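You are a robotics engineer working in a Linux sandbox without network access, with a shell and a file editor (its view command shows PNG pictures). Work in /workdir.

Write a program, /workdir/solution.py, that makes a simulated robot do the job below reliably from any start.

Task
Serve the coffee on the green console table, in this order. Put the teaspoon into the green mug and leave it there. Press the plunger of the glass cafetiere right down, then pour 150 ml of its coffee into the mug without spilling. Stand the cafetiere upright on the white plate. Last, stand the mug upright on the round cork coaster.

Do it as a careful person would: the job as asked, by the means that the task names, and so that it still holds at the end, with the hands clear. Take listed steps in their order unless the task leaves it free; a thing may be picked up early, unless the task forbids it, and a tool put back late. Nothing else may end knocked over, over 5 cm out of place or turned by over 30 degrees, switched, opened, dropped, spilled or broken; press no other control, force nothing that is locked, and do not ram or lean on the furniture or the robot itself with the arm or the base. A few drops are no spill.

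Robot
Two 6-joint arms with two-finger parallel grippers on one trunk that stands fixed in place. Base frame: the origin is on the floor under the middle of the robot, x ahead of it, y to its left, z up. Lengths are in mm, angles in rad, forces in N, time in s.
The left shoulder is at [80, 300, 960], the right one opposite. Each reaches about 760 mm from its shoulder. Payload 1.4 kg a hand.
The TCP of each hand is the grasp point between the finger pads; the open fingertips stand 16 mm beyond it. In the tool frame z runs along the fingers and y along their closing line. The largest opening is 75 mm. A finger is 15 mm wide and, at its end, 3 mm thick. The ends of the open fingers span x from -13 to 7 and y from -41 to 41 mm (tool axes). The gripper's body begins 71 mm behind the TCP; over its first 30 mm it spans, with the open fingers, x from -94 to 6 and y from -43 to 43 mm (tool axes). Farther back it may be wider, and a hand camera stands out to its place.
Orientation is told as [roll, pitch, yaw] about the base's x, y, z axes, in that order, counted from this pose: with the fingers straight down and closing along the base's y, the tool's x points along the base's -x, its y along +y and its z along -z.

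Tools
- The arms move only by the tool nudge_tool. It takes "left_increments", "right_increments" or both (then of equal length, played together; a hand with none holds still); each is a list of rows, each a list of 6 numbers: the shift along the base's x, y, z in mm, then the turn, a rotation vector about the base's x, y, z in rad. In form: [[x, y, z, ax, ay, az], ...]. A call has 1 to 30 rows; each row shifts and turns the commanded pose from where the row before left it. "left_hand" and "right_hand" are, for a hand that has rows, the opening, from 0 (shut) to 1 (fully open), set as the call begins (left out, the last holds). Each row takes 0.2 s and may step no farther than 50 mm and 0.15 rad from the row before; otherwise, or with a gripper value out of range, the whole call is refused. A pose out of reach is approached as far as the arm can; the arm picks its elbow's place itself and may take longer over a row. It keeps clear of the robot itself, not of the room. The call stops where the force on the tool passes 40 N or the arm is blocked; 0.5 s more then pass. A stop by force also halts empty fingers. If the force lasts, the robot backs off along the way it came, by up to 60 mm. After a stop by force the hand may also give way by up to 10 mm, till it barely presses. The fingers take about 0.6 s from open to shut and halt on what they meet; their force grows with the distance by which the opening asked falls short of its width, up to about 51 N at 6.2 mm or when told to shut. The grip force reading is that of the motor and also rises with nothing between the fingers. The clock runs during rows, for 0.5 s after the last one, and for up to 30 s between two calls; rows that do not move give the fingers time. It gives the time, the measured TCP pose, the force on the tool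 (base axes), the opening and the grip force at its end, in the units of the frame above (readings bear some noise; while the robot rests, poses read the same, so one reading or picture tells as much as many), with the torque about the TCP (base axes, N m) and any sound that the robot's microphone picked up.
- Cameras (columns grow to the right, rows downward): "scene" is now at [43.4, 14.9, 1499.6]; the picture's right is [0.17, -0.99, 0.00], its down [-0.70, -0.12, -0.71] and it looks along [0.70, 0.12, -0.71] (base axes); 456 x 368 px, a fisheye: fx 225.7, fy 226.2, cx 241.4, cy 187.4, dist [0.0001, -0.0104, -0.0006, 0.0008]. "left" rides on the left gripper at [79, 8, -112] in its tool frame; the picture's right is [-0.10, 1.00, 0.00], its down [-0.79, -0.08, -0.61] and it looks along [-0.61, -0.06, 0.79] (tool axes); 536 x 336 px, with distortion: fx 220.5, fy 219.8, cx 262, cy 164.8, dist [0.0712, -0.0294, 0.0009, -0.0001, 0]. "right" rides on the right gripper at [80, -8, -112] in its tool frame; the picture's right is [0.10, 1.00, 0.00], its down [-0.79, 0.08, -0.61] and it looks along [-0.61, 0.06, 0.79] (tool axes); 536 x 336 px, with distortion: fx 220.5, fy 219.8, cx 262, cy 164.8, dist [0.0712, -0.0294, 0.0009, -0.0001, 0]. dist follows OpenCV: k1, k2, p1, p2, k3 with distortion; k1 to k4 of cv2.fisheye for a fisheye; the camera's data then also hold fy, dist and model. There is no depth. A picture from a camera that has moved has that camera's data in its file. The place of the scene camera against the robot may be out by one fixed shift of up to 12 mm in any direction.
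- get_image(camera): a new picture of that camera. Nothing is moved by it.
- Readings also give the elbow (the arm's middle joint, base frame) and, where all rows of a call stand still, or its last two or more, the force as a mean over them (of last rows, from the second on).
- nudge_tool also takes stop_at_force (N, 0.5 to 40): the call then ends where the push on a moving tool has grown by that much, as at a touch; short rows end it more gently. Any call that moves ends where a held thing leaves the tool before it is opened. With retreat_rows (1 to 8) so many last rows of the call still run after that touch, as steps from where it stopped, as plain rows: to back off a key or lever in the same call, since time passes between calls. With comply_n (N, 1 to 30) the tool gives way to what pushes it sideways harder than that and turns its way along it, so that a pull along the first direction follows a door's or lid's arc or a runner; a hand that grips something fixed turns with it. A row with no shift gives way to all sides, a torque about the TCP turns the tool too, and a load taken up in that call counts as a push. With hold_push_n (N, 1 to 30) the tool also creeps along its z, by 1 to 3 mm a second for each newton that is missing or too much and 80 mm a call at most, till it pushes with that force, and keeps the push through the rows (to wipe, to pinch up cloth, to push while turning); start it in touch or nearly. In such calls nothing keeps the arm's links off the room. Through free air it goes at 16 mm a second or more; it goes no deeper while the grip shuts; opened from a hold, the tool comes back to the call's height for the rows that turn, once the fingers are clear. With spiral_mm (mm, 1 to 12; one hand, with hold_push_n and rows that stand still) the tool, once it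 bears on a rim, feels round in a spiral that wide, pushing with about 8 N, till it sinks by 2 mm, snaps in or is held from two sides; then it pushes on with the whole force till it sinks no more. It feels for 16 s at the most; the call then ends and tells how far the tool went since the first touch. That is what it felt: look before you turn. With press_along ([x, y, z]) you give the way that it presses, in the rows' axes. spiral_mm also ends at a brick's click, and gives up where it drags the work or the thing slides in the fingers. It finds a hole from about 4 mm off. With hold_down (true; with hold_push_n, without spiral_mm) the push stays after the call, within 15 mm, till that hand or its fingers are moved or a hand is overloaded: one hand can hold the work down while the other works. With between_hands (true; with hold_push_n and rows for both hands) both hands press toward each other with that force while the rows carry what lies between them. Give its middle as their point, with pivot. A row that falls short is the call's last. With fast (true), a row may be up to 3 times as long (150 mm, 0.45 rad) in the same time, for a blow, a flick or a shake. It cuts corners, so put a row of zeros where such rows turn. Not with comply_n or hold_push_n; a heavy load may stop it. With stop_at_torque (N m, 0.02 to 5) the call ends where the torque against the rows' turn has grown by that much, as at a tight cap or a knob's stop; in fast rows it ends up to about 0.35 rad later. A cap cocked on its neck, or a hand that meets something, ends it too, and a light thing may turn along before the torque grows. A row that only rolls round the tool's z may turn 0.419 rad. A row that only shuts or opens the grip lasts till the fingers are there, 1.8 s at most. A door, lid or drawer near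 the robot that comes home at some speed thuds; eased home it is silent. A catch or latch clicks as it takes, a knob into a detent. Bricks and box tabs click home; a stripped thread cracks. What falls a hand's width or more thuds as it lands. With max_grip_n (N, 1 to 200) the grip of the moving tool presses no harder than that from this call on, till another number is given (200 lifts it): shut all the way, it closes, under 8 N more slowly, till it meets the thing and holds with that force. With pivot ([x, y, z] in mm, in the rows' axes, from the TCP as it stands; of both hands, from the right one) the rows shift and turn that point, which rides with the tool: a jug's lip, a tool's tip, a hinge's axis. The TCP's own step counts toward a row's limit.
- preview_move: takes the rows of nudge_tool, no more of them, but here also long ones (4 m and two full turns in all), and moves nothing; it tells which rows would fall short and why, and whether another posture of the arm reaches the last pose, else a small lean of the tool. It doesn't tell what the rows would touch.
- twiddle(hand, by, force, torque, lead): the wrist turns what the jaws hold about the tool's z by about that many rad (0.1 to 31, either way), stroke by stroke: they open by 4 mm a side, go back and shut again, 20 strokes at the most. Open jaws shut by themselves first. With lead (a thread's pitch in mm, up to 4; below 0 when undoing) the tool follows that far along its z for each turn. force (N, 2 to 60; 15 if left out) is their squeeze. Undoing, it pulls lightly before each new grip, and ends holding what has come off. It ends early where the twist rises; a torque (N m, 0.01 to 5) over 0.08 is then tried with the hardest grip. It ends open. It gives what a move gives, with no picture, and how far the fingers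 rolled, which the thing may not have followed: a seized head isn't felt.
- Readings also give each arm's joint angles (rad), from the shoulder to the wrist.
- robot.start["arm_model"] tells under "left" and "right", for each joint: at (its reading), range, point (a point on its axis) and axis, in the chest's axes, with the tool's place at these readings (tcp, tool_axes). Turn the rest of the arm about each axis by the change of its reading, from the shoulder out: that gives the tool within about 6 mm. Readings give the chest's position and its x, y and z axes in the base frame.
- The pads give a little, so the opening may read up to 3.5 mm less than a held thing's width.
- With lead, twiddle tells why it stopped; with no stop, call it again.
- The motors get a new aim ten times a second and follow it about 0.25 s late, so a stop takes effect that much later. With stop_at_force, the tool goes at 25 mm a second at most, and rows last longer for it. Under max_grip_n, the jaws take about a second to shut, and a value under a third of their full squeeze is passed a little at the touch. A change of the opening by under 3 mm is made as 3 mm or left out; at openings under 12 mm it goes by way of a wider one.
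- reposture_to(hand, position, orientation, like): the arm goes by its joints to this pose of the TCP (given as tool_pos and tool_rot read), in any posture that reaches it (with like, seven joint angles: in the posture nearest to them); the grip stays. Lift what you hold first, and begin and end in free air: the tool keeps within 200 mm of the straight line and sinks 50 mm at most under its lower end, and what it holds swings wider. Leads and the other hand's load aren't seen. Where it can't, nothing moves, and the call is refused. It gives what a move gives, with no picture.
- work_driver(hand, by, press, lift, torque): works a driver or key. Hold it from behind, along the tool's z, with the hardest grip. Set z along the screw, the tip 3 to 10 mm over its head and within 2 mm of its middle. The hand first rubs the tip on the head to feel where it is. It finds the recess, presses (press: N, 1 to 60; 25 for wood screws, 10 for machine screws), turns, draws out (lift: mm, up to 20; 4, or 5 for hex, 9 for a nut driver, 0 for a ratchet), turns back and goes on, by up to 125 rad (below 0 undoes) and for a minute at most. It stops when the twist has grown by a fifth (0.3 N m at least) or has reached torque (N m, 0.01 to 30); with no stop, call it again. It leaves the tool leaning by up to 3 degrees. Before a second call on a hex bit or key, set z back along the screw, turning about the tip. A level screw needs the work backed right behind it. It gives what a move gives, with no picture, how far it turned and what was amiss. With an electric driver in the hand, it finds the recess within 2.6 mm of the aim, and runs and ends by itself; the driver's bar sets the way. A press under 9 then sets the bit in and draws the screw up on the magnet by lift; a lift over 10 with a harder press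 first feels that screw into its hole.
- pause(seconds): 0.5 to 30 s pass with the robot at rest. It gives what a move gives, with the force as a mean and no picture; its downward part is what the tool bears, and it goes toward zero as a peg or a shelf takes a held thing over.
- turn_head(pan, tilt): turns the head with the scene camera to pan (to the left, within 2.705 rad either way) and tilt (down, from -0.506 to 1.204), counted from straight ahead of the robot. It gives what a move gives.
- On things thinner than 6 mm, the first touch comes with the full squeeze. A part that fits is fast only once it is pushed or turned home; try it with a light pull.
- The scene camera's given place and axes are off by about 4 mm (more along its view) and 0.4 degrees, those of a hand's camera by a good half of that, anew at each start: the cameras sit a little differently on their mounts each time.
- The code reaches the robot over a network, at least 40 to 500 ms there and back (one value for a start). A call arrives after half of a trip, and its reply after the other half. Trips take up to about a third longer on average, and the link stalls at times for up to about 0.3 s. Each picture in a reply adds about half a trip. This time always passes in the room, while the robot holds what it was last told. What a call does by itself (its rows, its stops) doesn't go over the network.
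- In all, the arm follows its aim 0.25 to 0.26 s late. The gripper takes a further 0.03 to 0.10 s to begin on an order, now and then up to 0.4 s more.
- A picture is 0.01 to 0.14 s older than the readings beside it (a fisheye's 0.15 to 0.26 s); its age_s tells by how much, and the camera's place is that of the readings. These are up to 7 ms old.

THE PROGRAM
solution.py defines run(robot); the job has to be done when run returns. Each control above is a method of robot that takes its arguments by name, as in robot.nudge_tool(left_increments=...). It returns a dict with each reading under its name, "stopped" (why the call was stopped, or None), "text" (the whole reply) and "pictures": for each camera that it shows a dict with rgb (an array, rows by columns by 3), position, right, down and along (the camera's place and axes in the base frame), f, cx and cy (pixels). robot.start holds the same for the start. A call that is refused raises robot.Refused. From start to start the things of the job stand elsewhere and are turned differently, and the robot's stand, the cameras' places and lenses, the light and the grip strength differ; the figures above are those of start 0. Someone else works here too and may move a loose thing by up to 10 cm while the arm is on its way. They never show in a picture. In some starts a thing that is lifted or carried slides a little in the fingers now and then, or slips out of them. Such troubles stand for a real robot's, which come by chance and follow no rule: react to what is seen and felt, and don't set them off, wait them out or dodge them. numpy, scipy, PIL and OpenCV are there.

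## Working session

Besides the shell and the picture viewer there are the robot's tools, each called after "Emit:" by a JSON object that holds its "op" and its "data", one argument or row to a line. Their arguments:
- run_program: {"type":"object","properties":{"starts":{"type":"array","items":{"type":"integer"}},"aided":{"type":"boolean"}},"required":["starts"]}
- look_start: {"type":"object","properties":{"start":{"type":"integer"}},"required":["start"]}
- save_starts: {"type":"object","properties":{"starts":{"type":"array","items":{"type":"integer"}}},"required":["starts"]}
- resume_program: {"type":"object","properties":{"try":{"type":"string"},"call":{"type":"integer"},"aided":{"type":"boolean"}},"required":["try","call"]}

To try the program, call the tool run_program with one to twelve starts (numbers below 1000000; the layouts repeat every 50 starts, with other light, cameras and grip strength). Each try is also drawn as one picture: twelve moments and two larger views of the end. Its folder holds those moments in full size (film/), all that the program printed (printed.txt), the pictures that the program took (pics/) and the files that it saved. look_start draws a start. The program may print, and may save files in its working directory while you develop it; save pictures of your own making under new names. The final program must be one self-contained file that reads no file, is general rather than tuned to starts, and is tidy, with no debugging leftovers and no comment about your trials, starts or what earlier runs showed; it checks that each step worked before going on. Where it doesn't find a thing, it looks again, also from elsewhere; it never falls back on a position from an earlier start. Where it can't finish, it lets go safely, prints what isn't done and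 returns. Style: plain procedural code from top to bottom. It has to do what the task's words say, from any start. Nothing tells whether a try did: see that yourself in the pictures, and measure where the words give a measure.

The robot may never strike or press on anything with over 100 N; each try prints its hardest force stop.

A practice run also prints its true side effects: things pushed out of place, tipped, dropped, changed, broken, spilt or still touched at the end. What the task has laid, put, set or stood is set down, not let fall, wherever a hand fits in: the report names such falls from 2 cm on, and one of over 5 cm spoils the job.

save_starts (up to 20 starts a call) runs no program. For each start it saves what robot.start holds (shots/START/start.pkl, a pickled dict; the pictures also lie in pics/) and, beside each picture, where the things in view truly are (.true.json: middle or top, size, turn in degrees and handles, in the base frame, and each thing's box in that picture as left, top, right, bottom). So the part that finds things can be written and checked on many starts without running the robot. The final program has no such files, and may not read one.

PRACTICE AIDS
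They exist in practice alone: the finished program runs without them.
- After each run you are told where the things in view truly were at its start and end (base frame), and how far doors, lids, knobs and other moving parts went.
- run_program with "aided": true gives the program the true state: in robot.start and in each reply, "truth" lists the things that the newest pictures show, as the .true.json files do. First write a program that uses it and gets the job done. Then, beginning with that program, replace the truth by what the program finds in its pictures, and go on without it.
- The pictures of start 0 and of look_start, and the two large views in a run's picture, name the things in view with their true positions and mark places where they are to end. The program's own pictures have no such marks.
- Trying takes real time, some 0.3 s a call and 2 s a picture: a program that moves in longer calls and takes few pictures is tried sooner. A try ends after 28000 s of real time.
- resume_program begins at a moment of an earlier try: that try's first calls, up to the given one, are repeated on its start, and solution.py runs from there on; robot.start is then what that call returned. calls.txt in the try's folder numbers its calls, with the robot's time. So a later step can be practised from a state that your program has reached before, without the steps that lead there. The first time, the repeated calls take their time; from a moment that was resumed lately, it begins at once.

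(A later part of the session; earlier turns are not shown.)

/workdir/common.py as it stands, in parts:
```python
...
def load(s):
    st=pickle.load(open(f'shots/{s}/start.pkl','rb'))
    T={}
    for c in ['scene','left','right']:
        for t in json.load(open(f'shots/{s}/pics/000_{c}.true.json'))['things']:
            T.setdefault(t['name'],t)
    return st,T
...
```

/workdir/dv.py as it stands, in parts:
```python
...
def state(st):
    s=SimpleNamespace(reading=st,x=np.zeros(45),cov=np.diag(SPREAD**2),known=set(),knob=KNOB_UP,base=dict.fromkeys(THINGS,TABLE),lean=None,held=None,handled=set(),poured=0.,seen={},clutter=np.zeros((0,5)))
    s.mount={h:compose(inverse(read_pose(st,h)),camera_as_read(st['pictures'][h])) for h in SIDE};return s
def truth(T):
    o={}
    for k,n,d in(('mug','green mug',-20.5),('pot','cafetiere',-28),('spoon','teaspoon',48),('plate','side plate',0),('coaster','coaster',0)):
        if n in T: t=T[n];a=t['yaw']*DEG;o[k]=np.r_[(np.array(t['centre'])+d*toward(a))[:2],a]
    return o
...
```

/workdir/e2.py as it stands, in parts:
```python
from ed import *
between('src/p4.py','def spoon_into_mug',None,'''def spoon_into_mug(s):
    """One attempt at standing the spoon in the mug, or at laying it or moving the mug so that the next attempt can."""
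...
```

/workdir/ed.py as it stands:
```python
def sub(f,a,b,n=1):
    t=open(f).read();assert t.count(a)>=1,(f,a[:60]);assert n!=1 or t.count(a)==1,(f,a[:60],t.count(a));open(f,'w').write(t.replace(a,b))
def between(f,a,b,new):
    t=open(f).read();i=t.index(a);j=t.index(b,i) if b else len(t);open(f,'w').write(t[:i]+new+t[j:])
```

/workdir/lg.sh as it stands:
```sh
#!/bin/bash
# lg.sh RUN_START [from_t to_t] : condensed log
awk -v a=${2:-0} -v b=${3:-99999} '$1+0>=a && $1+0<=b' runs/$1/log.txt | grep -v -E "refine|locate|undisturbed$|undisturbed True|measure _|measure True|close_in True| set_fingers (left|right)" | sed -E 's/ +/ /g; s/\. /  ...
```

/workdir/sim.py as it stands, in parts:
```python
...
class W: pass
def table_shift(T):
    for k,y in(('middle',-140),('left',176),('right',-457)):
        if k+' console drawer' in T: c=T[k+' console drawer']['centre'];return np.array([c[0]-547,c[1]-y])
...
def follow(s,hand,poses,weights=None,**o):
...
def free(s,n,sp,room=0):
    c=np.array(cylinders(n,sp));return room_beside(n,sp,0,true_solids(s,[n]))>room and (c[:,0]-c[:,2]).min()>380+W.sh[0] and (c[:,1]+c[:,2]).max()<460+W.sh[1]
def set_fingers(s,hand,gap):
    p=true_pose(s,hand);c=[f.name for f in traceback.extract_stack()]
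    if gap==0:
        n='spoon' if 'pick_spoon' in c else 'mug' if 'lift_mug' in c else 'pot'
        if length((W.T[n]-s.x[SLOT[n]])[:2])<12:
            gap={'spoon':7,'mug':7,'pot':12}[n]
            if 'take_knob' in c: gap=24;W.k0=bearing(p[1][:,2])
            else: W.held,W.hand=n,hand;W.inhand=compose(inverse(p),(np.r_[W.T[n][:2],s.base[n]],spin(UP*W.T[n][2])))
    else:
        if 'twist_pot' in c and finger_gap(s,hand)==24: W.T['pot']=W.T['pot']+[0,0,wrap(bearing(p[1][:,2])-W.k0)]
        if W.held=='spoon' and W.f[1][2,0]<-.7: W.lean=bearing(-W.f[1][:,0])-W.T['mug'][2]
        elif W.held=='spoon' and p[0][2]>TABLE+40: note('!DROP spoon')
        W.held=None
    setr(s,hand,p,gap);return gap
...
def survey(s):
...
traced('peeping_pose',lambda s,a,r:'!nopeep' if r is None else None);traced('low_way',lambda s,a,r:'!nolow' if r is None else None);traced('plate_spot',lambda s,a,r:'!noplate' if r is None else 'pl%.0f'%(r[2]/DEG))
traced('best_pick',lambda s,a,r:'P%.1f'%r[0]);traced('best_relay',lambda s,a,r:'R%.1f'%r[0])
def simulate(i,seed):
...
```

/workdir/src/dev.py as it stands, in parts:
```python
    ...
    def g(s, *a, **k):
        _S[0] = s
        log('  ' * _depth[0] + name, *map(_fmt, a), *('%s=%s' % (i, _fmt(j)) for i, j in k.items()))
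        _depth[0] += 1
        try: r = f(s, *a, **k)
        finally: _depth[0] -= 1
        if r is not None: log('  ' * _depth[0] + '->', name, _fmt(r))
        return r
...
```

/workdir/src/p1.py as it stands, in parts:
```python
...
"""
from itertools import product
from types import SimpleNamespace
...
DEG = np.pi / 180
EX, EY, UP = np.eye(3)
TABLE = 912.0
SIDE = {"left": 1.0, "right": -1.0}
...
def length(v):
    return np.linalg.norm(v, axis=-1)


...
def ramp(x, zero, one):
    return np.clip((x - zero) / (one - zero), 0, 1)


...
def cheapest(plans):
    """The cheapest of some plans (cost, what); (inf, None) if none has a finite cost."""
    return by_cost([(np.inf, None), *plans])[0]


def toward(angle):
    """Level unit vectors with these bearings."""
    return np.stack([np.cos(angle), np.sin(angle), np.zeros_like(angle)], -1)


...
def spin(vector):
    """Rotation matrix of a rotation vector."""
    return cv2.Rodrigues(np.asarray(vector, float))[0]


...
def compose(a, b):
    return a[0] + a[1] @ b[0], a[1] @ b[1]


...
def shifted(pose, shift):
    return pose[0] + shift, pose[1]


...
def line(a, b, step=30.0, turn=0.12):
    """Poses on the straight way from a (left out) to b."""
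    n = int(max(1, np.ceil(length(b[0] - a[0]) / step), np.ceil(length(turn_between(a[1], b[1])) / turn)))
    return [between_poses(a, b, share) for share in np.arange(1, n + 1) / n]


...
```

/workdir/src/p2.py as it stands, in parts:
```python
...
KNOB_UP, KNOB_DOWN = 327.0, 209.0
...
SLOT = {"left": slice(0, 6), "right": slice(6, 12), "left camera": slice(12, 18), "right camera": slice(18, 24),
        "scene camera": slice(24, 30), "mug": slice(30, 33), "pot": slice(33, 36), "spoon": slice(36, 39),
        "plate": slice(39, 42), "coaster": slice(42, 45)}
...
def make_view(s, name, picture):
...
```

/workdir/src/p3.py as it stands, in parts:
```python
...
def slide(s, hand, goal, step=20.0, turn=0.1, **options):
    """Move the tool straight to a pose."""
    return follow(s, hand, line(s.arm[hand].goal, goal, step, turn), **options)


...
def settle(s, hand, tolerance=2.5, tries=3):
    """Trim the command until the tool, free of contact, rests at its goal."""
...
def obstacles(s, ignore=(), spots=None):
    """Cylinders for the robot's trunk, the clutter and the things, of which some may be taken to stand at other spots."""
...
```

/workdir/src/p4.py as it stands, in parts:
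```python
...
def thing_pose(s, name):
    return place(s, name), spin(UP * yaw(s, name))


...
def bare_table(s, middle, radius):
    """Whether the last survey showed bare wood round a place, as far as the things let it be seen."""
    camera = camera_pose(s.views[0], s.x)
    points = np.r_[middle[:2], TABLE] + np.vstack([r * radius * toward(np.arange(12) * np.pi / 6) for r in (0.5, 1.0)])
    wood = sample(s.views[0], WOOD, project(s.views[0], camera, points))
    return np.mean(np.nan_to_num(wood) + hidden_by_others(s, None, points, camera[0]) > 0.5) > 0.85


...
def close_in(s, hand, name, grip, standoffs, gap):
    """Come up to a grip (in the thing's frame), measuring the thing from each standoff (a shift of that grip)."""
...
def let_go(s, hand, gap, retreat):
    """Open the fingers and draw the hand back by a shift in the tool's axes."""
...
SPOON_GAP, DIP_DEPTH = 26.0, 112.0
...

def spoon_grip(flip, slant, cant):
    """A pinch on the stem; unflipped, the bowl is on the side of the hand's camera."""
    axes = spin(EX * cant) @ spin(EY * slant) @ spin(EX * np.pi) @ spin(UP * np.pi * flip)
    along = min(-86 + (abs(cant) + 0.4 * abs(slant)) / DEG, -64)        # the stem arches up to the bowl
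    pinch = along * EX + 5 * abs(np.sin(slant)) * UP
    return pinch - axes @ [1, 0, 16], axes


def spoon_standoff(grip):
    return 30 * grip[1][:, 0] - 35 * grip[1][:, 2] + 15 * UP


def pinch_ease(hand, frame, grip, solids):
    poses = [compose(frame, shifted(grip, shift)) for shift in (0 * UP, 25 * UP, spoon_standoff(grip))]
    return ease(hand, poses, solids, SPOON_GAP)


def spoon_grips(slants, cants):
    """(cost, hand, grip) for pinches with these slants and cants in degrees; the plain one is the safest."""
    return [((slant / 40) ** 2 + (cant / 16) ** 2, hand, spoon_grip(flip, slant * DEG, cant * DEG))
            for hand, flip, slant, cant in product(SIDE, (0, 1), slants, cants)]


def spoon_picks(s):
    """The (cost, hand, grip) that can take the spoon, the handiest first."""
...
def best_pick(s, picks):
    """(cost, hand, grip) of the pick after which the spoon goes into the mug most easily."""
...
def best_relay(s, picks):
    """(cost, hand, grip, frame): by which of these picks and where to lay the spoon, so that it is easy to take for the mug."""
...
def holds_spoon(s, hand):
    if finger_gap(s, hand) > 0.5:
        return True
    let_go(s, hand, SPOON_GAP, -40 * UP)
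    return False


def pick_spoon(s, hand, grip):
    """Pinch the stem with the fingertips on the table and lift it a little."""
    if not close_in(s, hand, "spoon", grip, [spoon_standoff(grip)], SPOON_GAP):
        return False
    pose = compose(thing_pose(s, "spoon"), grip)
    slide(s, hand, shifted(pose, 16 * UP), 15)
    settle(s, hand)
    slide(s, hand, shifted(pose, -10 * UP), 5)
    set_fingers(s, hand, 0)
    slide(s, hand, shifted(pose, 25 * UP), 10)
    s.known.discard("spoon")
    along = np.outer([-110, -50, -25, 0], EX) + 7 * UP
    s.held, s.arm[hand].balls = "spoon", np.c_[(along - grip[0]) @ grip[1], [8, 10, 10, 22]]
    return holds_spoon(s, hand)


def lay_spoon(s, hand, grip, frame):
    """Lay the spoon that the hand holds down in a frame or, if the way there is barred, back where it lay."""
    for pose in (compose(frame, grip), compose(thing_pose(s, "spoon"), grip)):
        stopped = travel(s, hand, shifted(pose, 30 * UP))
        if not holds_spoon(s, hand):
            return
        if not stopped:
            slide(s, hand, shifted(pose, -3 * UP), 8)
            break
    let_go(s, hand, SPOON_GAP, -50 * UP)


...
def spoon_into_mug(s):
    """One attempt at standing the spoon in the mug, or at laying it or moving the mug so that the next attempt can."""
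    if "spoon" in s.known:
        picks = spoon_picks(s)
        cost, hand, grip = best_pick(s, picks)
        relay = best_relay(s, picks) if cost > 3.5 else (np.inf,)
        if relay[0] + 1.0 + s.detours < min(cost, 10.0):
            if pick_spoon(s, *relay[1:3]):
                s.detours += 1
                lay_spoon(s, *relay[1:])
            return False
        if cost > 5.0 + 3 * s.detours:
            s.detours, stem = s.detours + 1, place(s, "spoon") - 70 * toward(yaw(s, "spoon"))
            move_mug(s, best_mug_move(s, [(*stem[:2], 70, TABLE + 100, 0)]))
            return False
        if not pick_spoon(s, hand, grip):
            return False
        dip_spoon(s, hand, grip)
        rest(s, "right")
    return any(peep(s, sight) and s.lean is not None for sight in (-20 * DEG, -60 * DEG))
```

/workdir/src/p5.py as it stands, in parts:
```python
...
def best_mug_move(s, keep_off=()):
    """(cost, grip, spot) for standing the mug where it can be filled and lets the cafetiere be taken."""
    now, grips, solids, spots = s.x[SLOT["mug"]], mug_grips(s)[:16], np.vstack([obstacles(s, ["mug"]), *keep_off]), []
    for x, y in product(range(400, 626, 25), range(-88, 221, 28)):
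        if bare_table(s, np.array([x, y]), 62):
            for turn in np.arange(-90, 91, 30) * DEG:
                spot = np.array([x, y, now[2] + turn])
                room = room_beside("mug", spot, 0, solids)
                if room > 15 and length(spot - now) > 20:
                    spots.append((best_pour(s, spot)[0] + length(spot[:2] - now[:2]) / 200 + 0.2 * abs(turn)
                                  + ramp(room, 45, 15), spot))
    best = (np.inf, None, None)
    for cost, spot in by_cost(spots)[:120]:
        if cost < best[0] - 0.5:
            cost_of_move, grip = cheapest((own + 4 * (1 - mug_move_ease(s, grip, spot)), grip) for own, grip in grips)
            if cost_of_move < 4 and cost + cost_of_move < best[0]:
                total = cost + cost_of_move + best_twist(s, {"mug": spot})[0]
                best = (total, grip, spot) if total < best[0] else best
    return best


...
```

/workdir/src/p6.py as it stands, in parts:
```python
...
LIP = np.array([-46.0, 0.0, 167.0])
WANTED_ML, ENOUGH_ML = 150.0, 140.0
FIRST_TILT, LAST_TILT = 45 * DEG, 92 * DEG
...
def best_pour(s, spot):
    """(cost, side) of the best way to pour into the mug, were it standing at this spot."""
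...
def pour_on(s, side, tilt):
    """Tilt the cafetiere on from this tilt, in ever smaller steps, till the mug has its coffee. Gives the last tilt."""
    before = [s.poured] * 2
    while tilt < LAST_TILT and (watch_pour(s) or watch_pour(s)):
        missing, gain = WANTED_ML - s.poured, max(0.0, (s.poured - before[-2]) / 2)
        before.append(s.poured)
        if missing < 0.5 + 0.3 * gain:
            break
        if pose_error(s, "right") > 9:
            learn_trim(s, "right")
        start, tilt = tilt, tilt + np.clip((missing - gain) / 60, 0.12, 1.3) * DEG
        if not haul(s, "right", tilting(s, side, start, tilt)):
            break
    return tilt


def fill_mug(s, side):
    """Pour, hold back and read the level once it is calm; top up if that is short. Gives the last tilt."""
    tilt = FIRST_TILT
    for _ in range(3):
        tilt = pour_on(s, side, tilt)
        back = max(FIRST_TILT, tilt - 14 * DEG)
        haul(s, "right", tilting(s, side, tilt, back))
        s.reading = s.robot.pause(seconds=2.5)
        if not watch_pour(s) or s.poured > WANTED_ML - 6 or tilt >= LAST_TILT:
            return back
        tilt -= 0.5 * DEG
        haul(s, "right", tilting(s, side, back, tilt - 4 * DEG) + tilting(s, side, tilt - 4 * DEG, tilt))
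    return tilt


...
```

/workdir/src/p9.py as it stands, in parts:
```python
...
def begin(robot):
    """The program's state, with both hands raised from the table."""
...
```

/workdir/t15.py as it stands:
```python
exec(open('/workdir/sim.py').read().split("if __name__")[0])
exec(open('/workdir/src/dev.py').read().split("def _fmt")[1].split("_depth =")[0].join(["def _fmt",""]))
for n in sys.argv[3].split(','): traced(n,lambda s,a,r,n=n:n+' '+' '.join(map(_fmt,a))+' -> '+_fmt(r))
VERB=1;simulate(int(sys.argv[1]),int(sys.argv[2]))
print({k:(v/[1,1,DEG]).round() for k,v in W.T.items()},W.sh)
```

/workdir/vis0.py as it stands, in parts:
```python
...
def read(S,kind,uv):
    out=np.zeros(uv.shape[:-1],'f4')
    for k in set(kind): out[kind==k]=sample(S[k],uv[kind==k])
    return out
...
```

View /workdir/v/a.png

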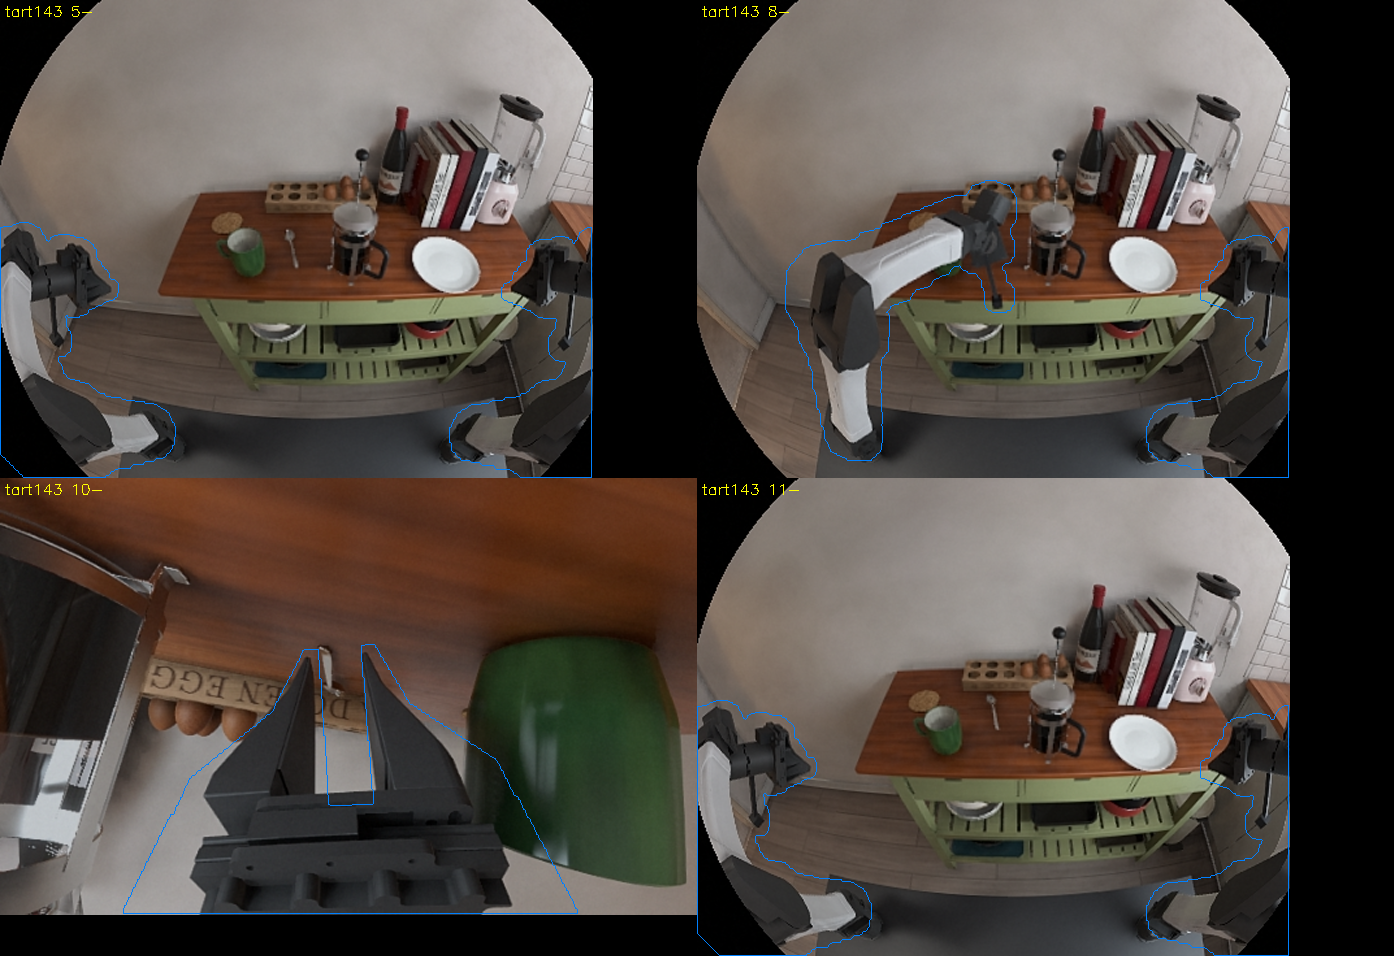

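```bash
cd /workdir; cat dv.py; cat > t16.py <<'EOF'
exec(open('/workdir/sim.py').read().split("if __name__")[0])
def setup(i):
    st,T=load(i);W.T=truth(T);W.sh=table_shift(T);W.lean=W.held=None;W.knob=KNOB_UP;W.ml=W.rows=W.surveys=0;W.notes=[];W.chaos=0;W.rng=np.random.default_rng(i);W.slips=2;W.shoves=1
    s0=state(st);s0.reading=dict(st,left_finger_gap=0);v=make_view(s0,'left',st['pictures']['left']);W.views=[None,v]
    s=begin(SimpleNamespace(start=st));W.s=s;survey(s);return s
if __name__=='__main__':
  for i in eval(sys.argv[1]):
    s=setup(i);sp0=W.T['spoon'].copy();out=[]
    n=0
    while n<12:
        sp=sp0+np.r_[W.rng.uniform(50,100)*toward(W.rng.uniform(0,7))[:2],W.rng.normal(0,.1)]
        if not free(s,'spoon',sp,5): continue
        n+=1;s.x[SLOT['spoon']]=sp
        p=spoon_picks(s)
        if not p:
            s.known.discard('mug');p2=spoon_picks(s);s.known.discard('pot');p3=spoon_picks(s);s.known|={'mug','pot'}
            out.append('%s(%d,%d)'%('mug' if p2 else 'pot' if p3 else 'FAR',*(sp[:2]-48*toward(sp[2])[:2])))
    print(i,W.sh,(np.r_[sp0[:2]-48*toward(sp0[2])[:2],sp0[2]/DEG]).round(),' '.join(out),flush=True)
EOF
export OMP_NUM_THREADS=1 OPENBLAS_NUM_THREADS=1; (python t16.py "range(0,25)" > /tmp/a.txt &  python t16.py "range(25,50)" > /tmp/b.txt; wait); cat /tmp/a.txt /tmp/b.txt
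```

```text
# offline helpers
import pickle,time,sys
for f in('p1','p2'): exec(open(f'/workdir/src/{f}.py').read())
from common import load
np.set_printoptions(precision=2,suppress=True,linewidth=170)
def state(st):
    s=SimpleNamespace(reading=st,x=np.zeros(45),cov=np.diag(SPREAD**2),known=set(),knob=KNOB_UP,base=dict.fromkeys(THINGS,TABLE),lean=None,held=None,handled=set(),poured=0.,seen={},clutter=np.zeros((0,5)))
    s.mount={h:compose(inverse(read_pose(st,h)),camera_as_read(st['pictures'][h])) for h in SIDE};return s
def truth(T):
    o={}
    for k,n,d in(('mug','green mug',-20.5),('pot','cafetiere',-28),('spoon','teaspoon',48),('plate','side plate',0),('coaster','coaster',0)):
        if n in T: t=T[n];a=t['yaw']*DEG;o[k]=np.r_[(np.array(t['centre'])+d*toward(a))[:2],a]
    return o
def draw(s,v,names,sc=2):
    im=cv2.resize(v.picture['rgb'][:,:,::-1],None,fx=sc,fy=sc,interpolation=cv2.INTER_CUBIC)
    cv2.drawContours(im,[np.int32(k*sc) for k in cv2.findContours(np.isnan(v.shades[0]).astype('u1'),0,1)[0]],-1,(255,128,0),1)
    if names:
      sh,px,n=expected_edges(s,v,{k:outline(s,k) for k in names},lambda st:(camera_pose(v,s.x),[thing_pose(s,k) for k in names]),np.zeros(1))[:3];d,w=find_edges(v,sh,px,n,2)
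      for a,b in zip(px,w): cv2.circle(im,tuple(np.clip((a+.5)*sc-.5,-9,2999).round().astype(int)),1,(0,255,255) if b>.25 else (255,0,255),-1)
    return im
def logs(i,run='020'):
    log,st=pickle.load(open(f'/workdir/runs/{run}_start{i}/log.pkl','rb'));return log,st,truth(load(i%50)[1])
for f in('p3','p4','p5','p6'): exec(open(f'/workdir/src/{f}.py').read())
def layout(i):
    st,T=load(i);s=state(st);tr=truth(T)
    s.arm={h:SimpleNamespace(command=None,goal=None,trim=np.zeros(6),way=np.zeros(6),weight=0.,centre=np.zeros(3),balls=np.zeros((0,4))) for h in SIDE}
    for k in THINGS: s.x[SLOT[k]]=tr[k];s.known.add(k)
    s.views=[make_view(s,'scene',st['pictures']['scene'])];return s
0 [0. 0.] [416.  47.  84.] 
1 [  0. -50.] [443.  44. -87.] 
2 [ 50. -50.] [ 491. -104.   48.] 
3 [ 50. -50.] [465. 107.  92.] 
4 [50. 50.] [462.  20. -97.] 
5 [50.  0.] [468.  55. 102.] 
6 [  0. -50.] [417.  50. 104.] 
7 [50.  0.] [ 504.   94. -117.] 
8 [ 0. 50.] [432. 249. 102.] 
9 [0. 0.] [422. 114.  75.] 
10 [-50.   0.] [ 395.  107. -180.] 
11 [  0. -50.] [434.  69. -62.] 
12 [  0. -50.] [422. -15. -87.] 
13 [   0. -100.] [438.  13. -57.] 
14 [ 50. -50.] [480.  30. -90.] 
15 [0. 0.] [414. 142. -81.] 
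16 [ 50. -50.] [476.  57. -93.] 
17 [50.  0.] [468.  68.  83.] 
18 [0. 0.] [430.  80. -90.] 
19 [ 50. -50.] [468.  17. -85.] 
20 [50. 50.] [459.  59. -96.] 
21 [50. 50.] [491. 168.  87.] 
22 [0. 0.] [430.  80. -90.] 
23 [50. 50.] [501. 162.  84.] 
24 [ 50. -50.] [494.   4.  79.] 
25 [ 50. -50.] [485.  -8.  61.] 
26 [0. 0.] [431.  72. -77.] 
27 [-50.  50.] [ 380.  216. -109.] 
28 [  0. -50.] [418. 149.  81.] 
29 [50. 50.] [480. 130. -90.] 
30 [50. 50.] [474. 138. 114.] 
31 [50.  0.] [493. 129. -91.] 
32 [ 50. -50.] [459.   6. -95.] 
33 [  0. -50.] [422.  90. -79.] 
34 [50. 50.] [465. 106. -97.] 
35 [0. 0.] [450. 109.  68.] 
36 [0. 0.] [409.  81.  84.] 
37 [ 0. 50.] [435. 230.  68.] 
38 [50.  0.] [465.  92. -85.] 
39 [0. 0.] [423. 153.  86.] 
40 [  0. 100.] [456. 200. -96.] 
41 [0. 0.] [460.  43. -10.] 
42 [0. 0.] [431. 143. -98.] 
43 [ 50. -50.] [599.  56.  13.] mug(571,94) mug(653,133) mug(667,101) mug(652,93) FAR(646,32) FAR(660,6)
44 [50. 50.] [542. 177.  17.] 
45 [50.  0.] [475. 111.  74.] 
46 [0. 0.] [446. 179. 158.] 
47 [0. 0.] [ 417.   62. -100.] 
48 [  0. -50.] [416.  18.  75.] 
49 [0. 0.] [429.  38.  91.] 
```

```bash
cd /workdir; cat > t17.py <<'EOF'
exec(open('/workdir/t16.py').read().split("if __name__=='__main__':\n  for")[0])
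s=setup(43)
def g2(flip, slant, cant, along):
    axes = spin(EX * cant) @ spin(EY * slant) @ spin(EX * np.pi) @ spin(UP * np.pi * flip)
    pinch = along * EX + 5 * abs(np.sin(slant)) * UP
    return pinch - axes @ [1, 0, 16], axes
for c in [(599,56,13),(656,46,12),(646,32,13),(660,6,13),(571,94,13),(653,133,13),(667,101,13)]:
  sp=np.r_[np.array(c[:2])+48*toward(c[2]*DEG)[:2],c[2]*DEG];s.x[SLOT['spoon']]=sp
  for ign in (['spoon'],['spoon','mug']):
    sol=obstacles(s,ign);fr=thing_pose(s,'spoon');o=[]
    for along in (-108,-90):
      for hand,flip,sl,ca in product(SIDE,(0,1),range(-50,51,10),range(-18,19,6)):
        e=pinch_ease(hand,fr,g2(flip,sl*DEG,ca*DEG,along),sol)
        if e>.15:o.append(((sl/40)**2+(ca/16)**2+1-e,hand[0],flip,sl,ca,along,round(e,2)))
    print(c,len(ign),[k[1:] for k in sorted(o)[:4]])
EOF
export OMP_NUM_THREADS=1 OPENBLAS_NUM_THREADS=1; python t17.py | sed 's/np.float64//g'; ./lg.sh 029_start43 0 140 | head -60
```

```text
(599, 56, 13) 1 [('l', 1, -40, -6, -108, 1.0), ('l', 1, -40, -6, -90, 1.0), ('r', 1, -40, 6, -108, (0.89)), ('l', 1, -30, -6, -108, (0.31))]
(599, 56, 13) 2 [('l', 1, -30, -12, -108, 1.0), ('l', 1, -40, -6, -108, 1.0), ('l', 1, -40, -6, -90, 1.0), ('r', 1, -40, 6, -108, (0.89))]
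(656, 46, 12) 1 [('r', 1, -50, 0, -108, (0.64)), ('l', 1, -40, -12, -108, (0.54)), ('l', 1, -50, -6, -90, (0.57)), ('l', 1, -50, -6, -108, (0.44))]
(656, 46, 12) 2 [('r', 1, -50, 0, -108, (0.64)), ('l', 1, -40, -12, -108, (0.54)), ('l', 1, -50, -6, -90, (0.57)), ('l', 1, -50, -6, -108, (0.44))]
(646, 32, 13) 1 [('l', 1, -40, -12, -108, (0.49)), ('r', 1, -50, -6, -108, (0.39)), ('l', 1, -40, -18, -108, (0.9)), ('r', 1, -50, -12, -108, (0.71))]
(646, 32, 13) 2 [('l', 1, -40, -12, -108, (0.49)), ('r', 1, -50, -6, -108, (0.39)), ('l', 1, -40, -18, -108, (0.9)), ('r', 1, -50, -12, -108, (0.71))]
(660, 6, 13) 1 []
(660, 6, 13) 2 []
(571, 94, 13) 1 [('l', 1, -40, 6, -108, (0.99)), ('l', 1, -30, 6, -108, (0.38)), ('r', 1, -40, 6, -108, (0.67)), ('r', 1, -40, 12, -108, 1.0)]
(571, 94, 13) 2 [('l', 1, -30, 0, -108, 1.0), ('l', 1, -30, 0, -90, (0.99)), ('l', 1, -30, -6, -108, 1.0), ('l', 1, -30, -6, -90, 1.0)]
(653, 133, 13) 1 []
(653, 133, 13) 2 [('l', 1, -40, 0, -108, 1.0), ('l', 1, -40, -6, -108, 1.0), ('l', 1, -40, -6, -90, 1.0), ('l', 1, -40, -12, -108, 1.0)]
(667, 101, 13) 1 [('l', 1, -50, 6, -108, (0.34)), ('l', 1, -50, 6, -90, (0.33))]
(667, 101, 13) 2 [('l', 1, -40, -12, -108, 1.0), ('l', 1, -40, -6, -108, (0.46)), ('l', 1, -50, 0, -108, (0.75)), ('l', 1, -50, 0, -90, (0.75))]
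 1.7  l 5 <[291 298 1020] h0 p72 r-0> err [-1.2 -0.4 0.3] [-0.2 0.2 0] lag 4 F [-0.6,0.8,-2.8] gap 74.9 0.0 w0.0 
 3.4  r 5 <[293 -299 1020] h-0 p72 r-0> err [0.5 0 0.9] [0.1 -0 -0.3] lag 3 F [0.7,1.8,-2.1] gap 74.9 0.0 w0.0 
 3.4 pic 0 left
 3.4 pic 1 right
 3.4 travel left <[310 410 1100] h-25 p38 r0> gap=0
 7.9  l 14 <[310 410 1100] h-25 p38 r-0> err [-0.3 1.1 -0.4] [-0.2 0.5 -0.1] lag 2 F [0.8,-2.8,-0.6] gap 0.0 41.7 w0.0 
 7.9 travel right <[310 -410 1100] h25 p38 r-0> gap=0
 11.4  r 14 <[310 -410 1100] h25 p38 r0> err [-0.7 0.5 1.4] [-0.2 0.3 -0.1] lag 3 F [1.6,2.2,-2.7] gap 0.0 41.4 w0.0 
 13.0 pic 2 scene
 13.0 pic 3 left
 13.0 pic 4 right
 13.0 AT coaster [707.7 264.7 -2] mug [536.2 163.8 80.5] plate [525.8 -363.6 -2.1] pot [529.9 -94 -134] spoon [646.8 66.8 13] knob 327.0 lean None ml 0
 13.0 SNAP 1 calls 10
 13.0 spoon_into_mug
 13.0 pick_spoon left <[-91 1 16] h-7 p50 r-9>
 13.0 close_in left spoon <[-91 1 16] h-7 p50 r-9> _ 26.00
 13.0 travel left <[514 38 951] h6 p50 r-9> 26.00
 37.4  l 39 <[514 38 951] h6 p50 r-9> err [-1.1 0.7 1.2] [-0 -0.2 0.1] lag 8 F [2.4,-1.4,2.5] gap 26.0 0.0 w0.0 
 37.4 pic 5 scene
 37.4 pic 6 right
 37.4 pic 7 left
 40.5  l 3 <[557 48 944] h6 p50 r-9> err [-0.7 0.6 2] [-0.1 0 -0.2] lag 4 F [-8.3,4.4,-2.7] gap 26.0 0.0 w0.0 
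 42.5  l 6 <[557 48 918] h6 p50 r-9> err [0.3 0.8 9.9] [-0.3 -0.5 0.4] lag 17 F [3.4,-4.3,8.5] gap 26.0 0.1 w0.0 
 44.0 -> set_fingers 7.00
 46.2  l 4 <[557 48 953] h6 p50 r-9> err [-0.4 0.3 3.3] [0 -0.2 -0.1] lag 0 F [0.4,0.3,0.5] gap 0.0 41.6 w0.0 stopped in row 4 (left hand): the held thing left the tool; 
 46.2 let_go left 26.00 [-0 -0 -40]
 47.2  l 1 <[557 48 956] h6 p49 r-9> err [-0 0 -0.1] [0 0 0] lag 0 F [0.2,-0.3,-0.3] gap 0.0 41.0 w0.0 
 48.7 -> set_fingers 26.00
 50.1  l 3 <[531 45 987] h6 p49 r-9> err [-0.6 0.4 -3.9] [0.2 0.6 0] lag 5 F [5.7,-3.8,1.8] gap 26.0 0.1 w0.0 
 50.1 -> pick_spoon False
 50.1 -> spoon_into_mug False
 50.1 travel left <[310 410 1100] h-25 p38 r0> gap=0
 59.5  l 39 <[310 410 1100] h-25 p38 r-0> err [-1.5 -1 -1.8] [-0.2 0.4 0.3] lag 2 F [2.4,-0.8,0.4] gap 0.0 42.0 w0.0 
 59.5 pic 8 scene
 59.5 pic 9 left
 59.5 pic 10 right
 59.5 AT coaster [707.4 265 -2] mug [567.7 243.1 79.2] plate [526 -364.2 -2.2] pot [530 -94.5 -133.9] spoon [642.7 61.9 11.8] knob 327.0 lean None ml 0
 59.5 SNAP 2 calls 27
 59.5 spoon_into_mug
 59.5 pick_spoon left <[-91 1 16] h-7 p50 r-9>
 59.5 close_in left spoon <[-91 1 16] h-7 p50 r-9> _ 26.00
 59.5 travel left <[509 36 951] h5 p50 r-9> 26.00
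 75.5  l 32 <[509 36 951] h5 p50 r-9> err [1 -0.1 0.9] [-0.3 -0.2 -0.1] lag 3 F [-5.9,3.7,-0.9] gap 26.0 0.0 w0.0 
 75.5 pic 11 scene
 75.5 pic 12 right
 75.5 pic 13 left
 78.6  l 4 <[554 45 944] h4 p50 r-9> err [-0.4 1.5 1] [-0.2 -0.2 0.2] lag 3 F [-7.5,3.5,-1.8] gap 26.0 0.0 w0.0 
 80.6  l 6 <[554 45 918] h4 p50 r-9> err [-0.8 -0.8 9.2] [0.1 -0.3 -0.5] lag 16 F [3.4,-2.8,7.5] gap 26.0 0.5 w0.0 
 82.1 -> set_fingers 1.60
 83.7  l 4 <[554 45 953] h4 p50 r-9> err [-0.9 1.7 -1.2] [-0 0.7 0.1] lag 2 F [-11.2,6.3,-3.6] gap 1.3 54.2 w0.0 
 83.7 -> pick_spoon True
 83.7 travel left <[493 287 958] h53 p50 r-9>
 87.9  l 19 <[493 287 958] h53 p50 r-9> err [10.9 -1.1 50.5] [-0.1 0.6 0] lag 0 F [0.0,0.4,0.3] gap 1.3 54.3 w0.0 stopped in row 17 (left hand): the force on the tool pas
 87.9 -> travel stopped in row 17 (left hand): the force on the tool passed its limit at 40 N (the readings are from after the stop); the commanded pose is now the measur
 90.8  l 11 <[493 287 925] h53 p50 r-9> err [56 -28.6 68.9] [-5.3 -19.2 -0.9] lag 98 F [0.7,-4.4,11.4] gap 1.3 53.7 w0.0 
 90.8 let_go left 26.00 [-0 -0 -50]
 91.7  l 1 <[493 287 925] h53 p50 r-9> err [56.7 -28.9 67.9] [-5.7 -19.2 -0.9] lag 102 F [0.2,-4.7,10.7] gap 1.3 53.9 w0.0 
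 93.7 -> set_fingers 26.30
 95.2  l 4 <[474 261 963] h53 p50 r-9> err [-1.1 0.9 -1.1] [-0.2 0.5 -0.1] lag 8 F [4.3,0.1,-2.3] gap 26.3 0.0 w0.0 
 95.2 -> spoon_into_mug False
```

```bash
cd /workdir; cat > t17.py <<'EOF'
exec(open('/workdir/t16.py').read().split("if __name__=='__main__':\n  for")[0])
def d(g):
    z=g[1][:,2];return 'sl%.0f ca%.0f'%(np.arcsin(z[0])/DEG,np.arcsin(z[1])/DEG)
for i in eval(sys.argv[1]):
    s=setup(i);p=spoon_picks(s);b=best_pick(s,p);r=best_relay(s,p) if b[0]>3.5 else None
    print(i,'min %.1f'%p[0][0],'best %.1f'%b[0],b[1],d(b[2]) if b[2] else '', ('RELAY %.1f %s %s'%(r[0],r[1],d(r[2])) if r and r[1] else ''),flush=True)
EOF
export OMP_NUM_THREADS=1 OPENBLAS_NUM_THREADS=1; (python t17.py "range(0,25)" > /tmp/a.txt &  python t17.py "range(25,50)" > /tmp/b.txt; wait); paste /tmp/a.txt /tmp/b.txt | column -t -s$'\t'
```

```text
bash: column: command not found
```

```bash
cd /workdir; paste /tmp/a.txt /tmp/b.txt
```

```text
0 min 0.2 best 0.6 left sl-10 ca-6 	25 min 0.4 best 3.4 left sl0 ca-18 
1 min 0.2 best 2.6 left sl30 ca-0 	26 min 0.2 best 4.3 left sl30 ca-0 RELAY 1.1 left sl20 ca-0
2 min 0.2 best inf None  RELAY 9.4 right sl10 ca-6	27 min 0.1 best 0.1 left sl-10 ca-0 
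3 min 0.2 best 0.7 left sl-10 ca-6 	28 min 0.1 best 0.2 left sl0 ca-6 
4 min 0.7 best 1.0 left sl10 ca6 	29 min 0.2 best 0.5 left sl0 ca6 
5 min 0.7 best 5.7 left sl-10 ca-18 RELAY 3.7 left sl-30 ca-5	30 min 0.2 best 0.8 left sl-10 ca-6 
6 min 0.4 best 2.3 left sl-10 ca-12 	31 min 0.2 best 0.7 left sl0 ca6 
7 min 0.6 best 1.2 left sl0 ca12 	32 min 0.4 best 1.4 left sl20 ca-0 
8 min 0.1 best 0.1 left sl0 ca-6 	33 min 0.1 best 5.1 left sl30 ca-0 RELAY 1.0 left sl10 ca-0
9 min 0.2 best 0.2 left sl0 ca-6 	34 min 0.5 best 1.4 left sl-10 ca6 
10 min 0.6 best 3.0 left sl-20 ca-0 	35 min 0.3 best 0.7 left sl-10 ca-6 
11 min 0.1 best 5.9 right sl-10 ca18 RELAY 1.8 left sl20 ca-0	36 min 0.2 best 0.5 left sl0 ca-6 
12 min 0.2 best 1.4 right sl-10 ca6 	37 min 0.1 best 0.2 left sl0 ca-6 
13 min 0.2 best 5.4 right sl0 ca12 RELAY 1.8 left sl10 ca-0	38 min 0.2 best 0.9 left sl10 ca-0 
14 min 0.4 best 1.6 left sl20 ca-0 	39 min 0.1 best 0.2 left sl0 ca-6 
15 min 0.1 best 0.8 left sl10 ca-0 	40 min 0.4 best 0.5 left sl0 ca6 
16 min 0.4 best 1.2 left sl10 ca6 	41 min 0.2 best inf None  RELAY 1.8 left sl10 ca-0
17 min 0.4 best 1.4 left sl-10 ca-6 	42 min 0.1 best 0.2 left sl0 ca6 
18 min 0.9 best 1.7 left sl20 ca6 	43 min 1.4 best 7.8 left sl40 ca-9 RELAY 4.4 left sl40 ca-5
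19 min 0.4 best 6.3 right sl-10 ca18 RELAY 9.8 left sl20 ca6	44 min 0.2 best inf None  RELAY 2.8 left sl20 ca-0
20 min 0.3 best 0.8 left sl0 ca6 	45 min 0.5 best 0.9 left sl0 ca-6 
21 min 0.4 best 0.9 left sl0 ca-6 	46 min 0.2 best 1.0 left sl-10 ca-6 
22 min 0.2 best 0.9 left sl10 ca-0 	47 min 0.2 best 0.5 left sl10 ca-0 
23 min 0.4 best 1.8 left sl0 ca-12 	48 min 0.2 best 0.8 left sl-10 ca-6 
24 min 0.7 best 6.3 left sl-10 ca-18 RELAY 4.2 left sl-30 ca-10	49 min 0.3 best 1.0 left sl-10 ca-6 
```

```bash
cd /workdir; cat > /tmp/e.py <<'EOF'
from ed import *
f='src/p4.py'
between(f,'def spoon_grip(flip','def spoon_standoff','''def spoon_grip(flip, slant, cant, at_end):
    """A pinch on the stem, or on its very end; unflipped, the bowl is on the side of the hand's camera."""
    axes = spin(EX * cant) @ spin(EY * slant) @ spin(EX * np.pi) @ spin(UP * np.pi * flip)
    along = -106 if at_end else min(-86 + (abs(cant) + 0.4 * abs(slant)) / DEG, -64)        # the stem arches up to the bowl
    pinch = along * EX + 5 * abs(np.sin(slant)) * UP
    return pinch - axes @ [1, 0, 16], axes


''')
sub(f,'def spoon_grips(slants, cants):','def spoon_grips(slants, cants, at_end=False):')
sub(f,'spoon_grip(flip, slant * DEG, cant * DEG))','spoon_grip(flip, slant * DEG, cant * DEG, at_end))')
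between(f,'def pick_spoon','def lay_spoon','''def pinch_spoon(s, hand, grip):
    """Pinch the stem with the fingertips on the table. Whether they have it."""
    if not close_in(s, hand, "spoon", grip, [spoon_standoff(grip)], SPOON_GAP):
        return False
    pose = compose(thing_pose(s, "spoon"), grip)
    slide(s, hand, shifted(pose, 16 * UP), 15)
    settle(s, hand)
    slide(s, hand, shifted(pose, -10 * UP), 5)
    set_fingers(s, hand, 0)
    s.known.discard("spoon")
    along = np.outer([-110, -50, -25, 0], EX) + 7 * UP
    s.held, s.arm[hand].balls = "spoon", np.c_[(along - grip[0]) @ grip[1], [8, 10, 10, 22]]
    return holds_spoon(s, hand)


def pick_spoon(s, hand, grip):
    """Pinch the stem and lift it a little. Whether the hand has it."""
    if not pinch_spoon(s, hand, grip):
        return False
    slide(s, hand, shifted(compose(thing_pose(s, "spoon"), grip), 25 * UP), 10)
    return holds_spoon(s, hand)


def draw_spoon(s):
    """Draw a spoon that lies too far off nearer along the table, by the end of its stem. False if no hand can."""
    solids, frame, plans = obstacles(s, ["spoon"]), thing_pose(s, "spoon"), []
    shifts = [-far * frame[1][:, 0] for far in range(0, 141, 20)]
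    shifts = list(takewhile(lambda shift: shift[0] <= 0 and bare_table(s, frame[0] + shift - 150 * frame[1][:, 0], 20), shifts))
    for cost, hand, grip in spoon_grips(range(-50, 51, 10), range(-12, 13, 6), True):
        eases = list(takewhile(lambda spare: spare > 0.15, (pinch_ease(hand, shifted(frame, shift), grip, solids) for shift in shifts)))
        if len(eases) > 1:
            plans.append((cost + 1 - min(eases) - 0.2 * len(eases), (hand, grip, shifts[len(eases) - 1])))
    if not plans:
        return False
    hand, grip, shift = cheapest(plans)[1]
    if pinch_spoon(s, hand, grip):
        pose = compose(thing_pose(s, "spoon"), grip)
        follow(s, hand, [shifted(pose, -2 * UP)] + line(pose, shifted(pose, shift), 10))
        let_go(s, hand, SPOON_GAP, -50 * UP)
    return True


''')
sub(f,'''        picks = spoon_picks(s)
        cost,''','''        picks = spoon_picks(s)
        if not (picks and picks[0][0] < 1.2 + s.detours) and draw_spoon(s):
            return False
        cost,''')
sub(f,'''[(*stem[:2], 70, TABLE + 100, 0)]))''','''[(stem[0] - back, stem[1], 70, TABLE + 100, 0) for back in (0, 70)]))''')
sub('src/p1.py','from itertools import product','from itertools import product, takewhile')
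f='src/p5.py'
sub(f,'range(-88, 221, 28)','range(-88, 361, 28)')
sub(f,'''(best_pour(s, spot)[0] + length(spot[:2] - now[:2]) / 200 + 0.2 * abs(turn)
                                  + ramp(room, 45, 15), spot))''','''(min(best_pour(s, spot)[0], 9.0) + length(spot[:2] - now[:2]) / 200 + 0.2 * abs(turn)
                                  + ramp(room, 45, 15), spot))''')
f='src/p6.py'
sub(f,'''WANTED_ML, ENOUGH_ML = 150.0, 140.0''','''WANTED_ML, ENOUGH_ML, RUN_ON_ML = 150.0, 140.0, 4.0''')
sub(f,'missing, gain = WANTED_ML - s.poured,','missing, gain = WANTED_ML - RUN_ON_ML - s.poured,')
sub(f,'s.poured > WANTED_ML - 6 or','s.poured > ENOUGH_ML + 2 or')
EOF
python /tmp/e.py 2>&1 || PYTHONPATH=/workdir python /tmp/e.py; sed -i "s/n='spoon' if 'pick_spoon' in c/n='spoon' if 'pinch_spoon' in c/" sim.py; sed -i "s/traced('best_pick'/traced('draw_spoon',lambda s,a,r:'draw%d'%r);traced('best_pick'/" sim.py
cat > t18.py <<'EOF'
exec(open('/workdir/sim.py').read().split("if __name__")[0])
_truth=truth
for c in eval(sys.argv[1]):
    def truth(T):
        o=_truth(T);o['spoon']=np.r_[np.array(c[:2])+48*toward(c[2]*DEG)[:2],c[2]*DEG];return o
    simulate(43,0)
EOF
export OMP_NUM_THREADS=1 OPENBLAS_NUM_THREADS=1; (python t18.py "[(599,56,13),(656,46,12),(646,32,13),(660,6,13)]" > /tmp/a.txt &  python t18.py "[(571,94,13),(653,133,13),(667,101,13)]" > /tmp/b.txt; wait); cat /tmp/a.txt /tmp/b.txt
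```

```text
43 ok r1104 s11 35s draw1|P5.8|R3.6|!travel no clear way|relay|P5.8|R3.6|!travel no clear way|relay|P5.8|R3.6|move1.1|tw34|pl-50
43 ok r1143 s11 39s draw1|draw0|P7.1|R4.4|!travel no clear way|relay|P7.1|R4.4|!travel no clear way|relay|P7.1|R4.4|long55|move1.1|tw34|pl-50
43 ok r1111 s11 38s draw1|draw0|P7.2|R4.5|!travel no clear way|relay|P7.2|R4.5|!travel no clear way|relay|P7.2|R4.5|move1.1|tw34|pl-50
Not done: the teaspoon is not in the mug; the plunger is not pressed down; the 150 ml are not poured; the cafetiere is not on the plate; the mug is not on the coaster.
43 FAIL r740 s8 91s draw0|Pinf|Rinf|move1.6|draw0|Pinf|Rinf|move1.6|draw0|Pinf|Rinf|move1.5|draw0|Pinf|Rinf|move1.6|draw0|Pinf|Rinf|move1.5|draw0|Pinf|Rinf|move1.6|draw0|Pinf|Rinf|move1.5|draw0|Pinf|Rinf|move1.6
Not done: the teaspoon is not in the mug; the plunger is not pressed down; the 150 ml are not poured; the cafetiere is not on the plate; the mug is not on the coaster.
43 FAIL r670 s8 63s draw1|draw0|Pinf|R6.9|!travel no clear way|relay|Pinf|R6.9|!travel no clear way|relay|Pinf|R6.9|!travel no clear way|relay|Pinf|R6.9|!nolow|move5.3|Pinf|R6.9|!nolow|move5.3|Pinf|R6.9|!nolow|move5.3|Pinf|R6.9|!nolow|move5.3
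43 ok r1039 s10 37s draw0|Pinf|Rinf|move2.4|draw0|Pinf|Rinf|!carry<move_mug l c6 j-0.09|!set_down<move_mug l c55 j-0.05|move7.7|Pinf|R4.2|relay|P1.0|tw34|pl-50
Not done: the teaspoon is not in the mug; the plunger is not pressed down; the 150 ml are not poured; the cafetiere is not on the plate; the mug is not on the coaster.
43 FAIL r825 s8 115s draw1|P4.2|R3.9|!travel no clear way|R2.8|!travel no clear way|relay|P4.2|R3.9|!travel no clear way|R2.8|!travel no clear way|relay|P4.2|R3.9|!travel no clear way|R2.8|!travel no clear way|relay|P4.2|R3.9|!travel no clear way|R2.8|!travel no clear way|relay|P4.2|R3.9|!travel no clear way|R2.8|!travel no clear way|relay|P4.2|R3.9|!travel no clear way|R2.8|!travel no clear way|relay|P4.2|R3.9|!trave
```

```bash
cd /workdir; export OMP_NUM_THREADS=1 OPENBLAS_NUM_THREADS=1; python t15.py 43 0 travel,pinch_spoon,slide,best_relay | head -40 | cut -c1-200
```

```text
slide left <[ 291.  298. 1020.] h0 p72 r0> 30 -> None
slide right <[ 293. -299. 1020.] h0 p72 r0> 30 -> None
travel left <[ 310.  410. 1100.] h-25 p38 r0> -> None
travel right <[ 310. -410. 1100.] h25 p38 r-0> -> None
travel left <[488.  33. 951.] h6 p50 r-9> 26.00 -> None
slide left <[533.  42. 944.] h6 p50 r-9> 15 -> None
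slide left <[533.  42. 918.] h6 p50 r-9> 5 -> None
pinch_spoon left <[-116.    1.   16.] h-7 p50 r-9> -> True
slide left <[442.  25. 966.] h6 p50 r-9> 15 -> None
draw1
travel left <[ 310.  410. 1100.] h-25 p38 r0> -> None
P5.8
R3.6
best_relay _ -> (3.62,left,<[-75.   2.  17.] h-10 p59 r-12>,<[540. 365. 912.] h0 p-90 r60>)
travel left <[471.  30. 959.] h3 p59 r-12> 26.00 -> None
slide left <[514.  38. 945.] h3 p59 r-12> 15 -> None
slide left <[514.  38. 919.] h3 p59 r-12> 5 -> None
pinch_spoon left <[-75.   2.  17.] h-10 p59 r-12> -> True
slide left <[514.  38. 954.] h3 p59 r-12> 10 -> None
!travel no clear way
travel left <[501. 301. 959.] h50 p59 r-12> -> no clear way
travel left <[514.  38. 959.] h3 p59 r-12> -> None
slide left <[514.  38. 926.] h3 p59 r-12> 8 -> None
slide left <[488.  37. 969.] h3 p59 r-12> 15 -> None
relay
travel left <[ 310.  410. 1100.] h-25 p38 r0> -> None
P5.8
R3.6
best_relay _ -> (3.62,left,<[-75.   2.  17.] h-10 p59 r-12>,<[540. 365. 912.] h0 p-90 r60>)
travel left <[471.  30. 959.] h3 p59 r-12> 26.00 -> None
slide left <[514.  38. 945.] h3 p59 r-12> 15 -> None
slide left <[514.  38. 919.] h3 p59 r-12> 5 -> None
pinch_spoon left <[-75.   2.  17.] h-10 p59 r-12> -> True
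slide left <[514.  38. 954.] h3 p59 r-12> 10 -> None
!travel no clear way
travel left <[501. 301. 959.] h50 p59 r-12> -> no clear way
travel left <[514.  38. 959.] h3 p59 r-12> -> None
slide left <[514.  38. 926.] h3 p59 r-12> 8 -> None
slide left <[488.  37. 969.] h3 p59 r-12> 15 -> None
relayTraceback (most recent call last):
  File "<string>", line 116, in simulate
  File "<string>", line 44, in run
  File "<string>", line 31, in achieve
  File "<string>", line 76, in survey
  File "<string>", line 75, in rest
  File "<string>", line 102, in g
  File "<string>", line 21, in note
BrokenPipeError: [Errno 32] Broken pipe

During handling of the above exception, another exception occurred:

Traceback (most recent call last):
  File "/workdir/t15.py", line 4, in <module>
    VERB=1;simulate(int(sys.argv[1]),int(sys.argv[2]))
           ~~~~~~~~^^^^^^^^^^^^^^^^^^^^^^^^^^^^^^^^^^^
  File "<string>", line 117, in simulate
  File "<string>", line 21, in note
BrokenPipeError: [Errno 32] Broken pipe
Exception ignored on flushing sys.stdout:
BrokenPipeError: [Errno 32] Broken pipe
```

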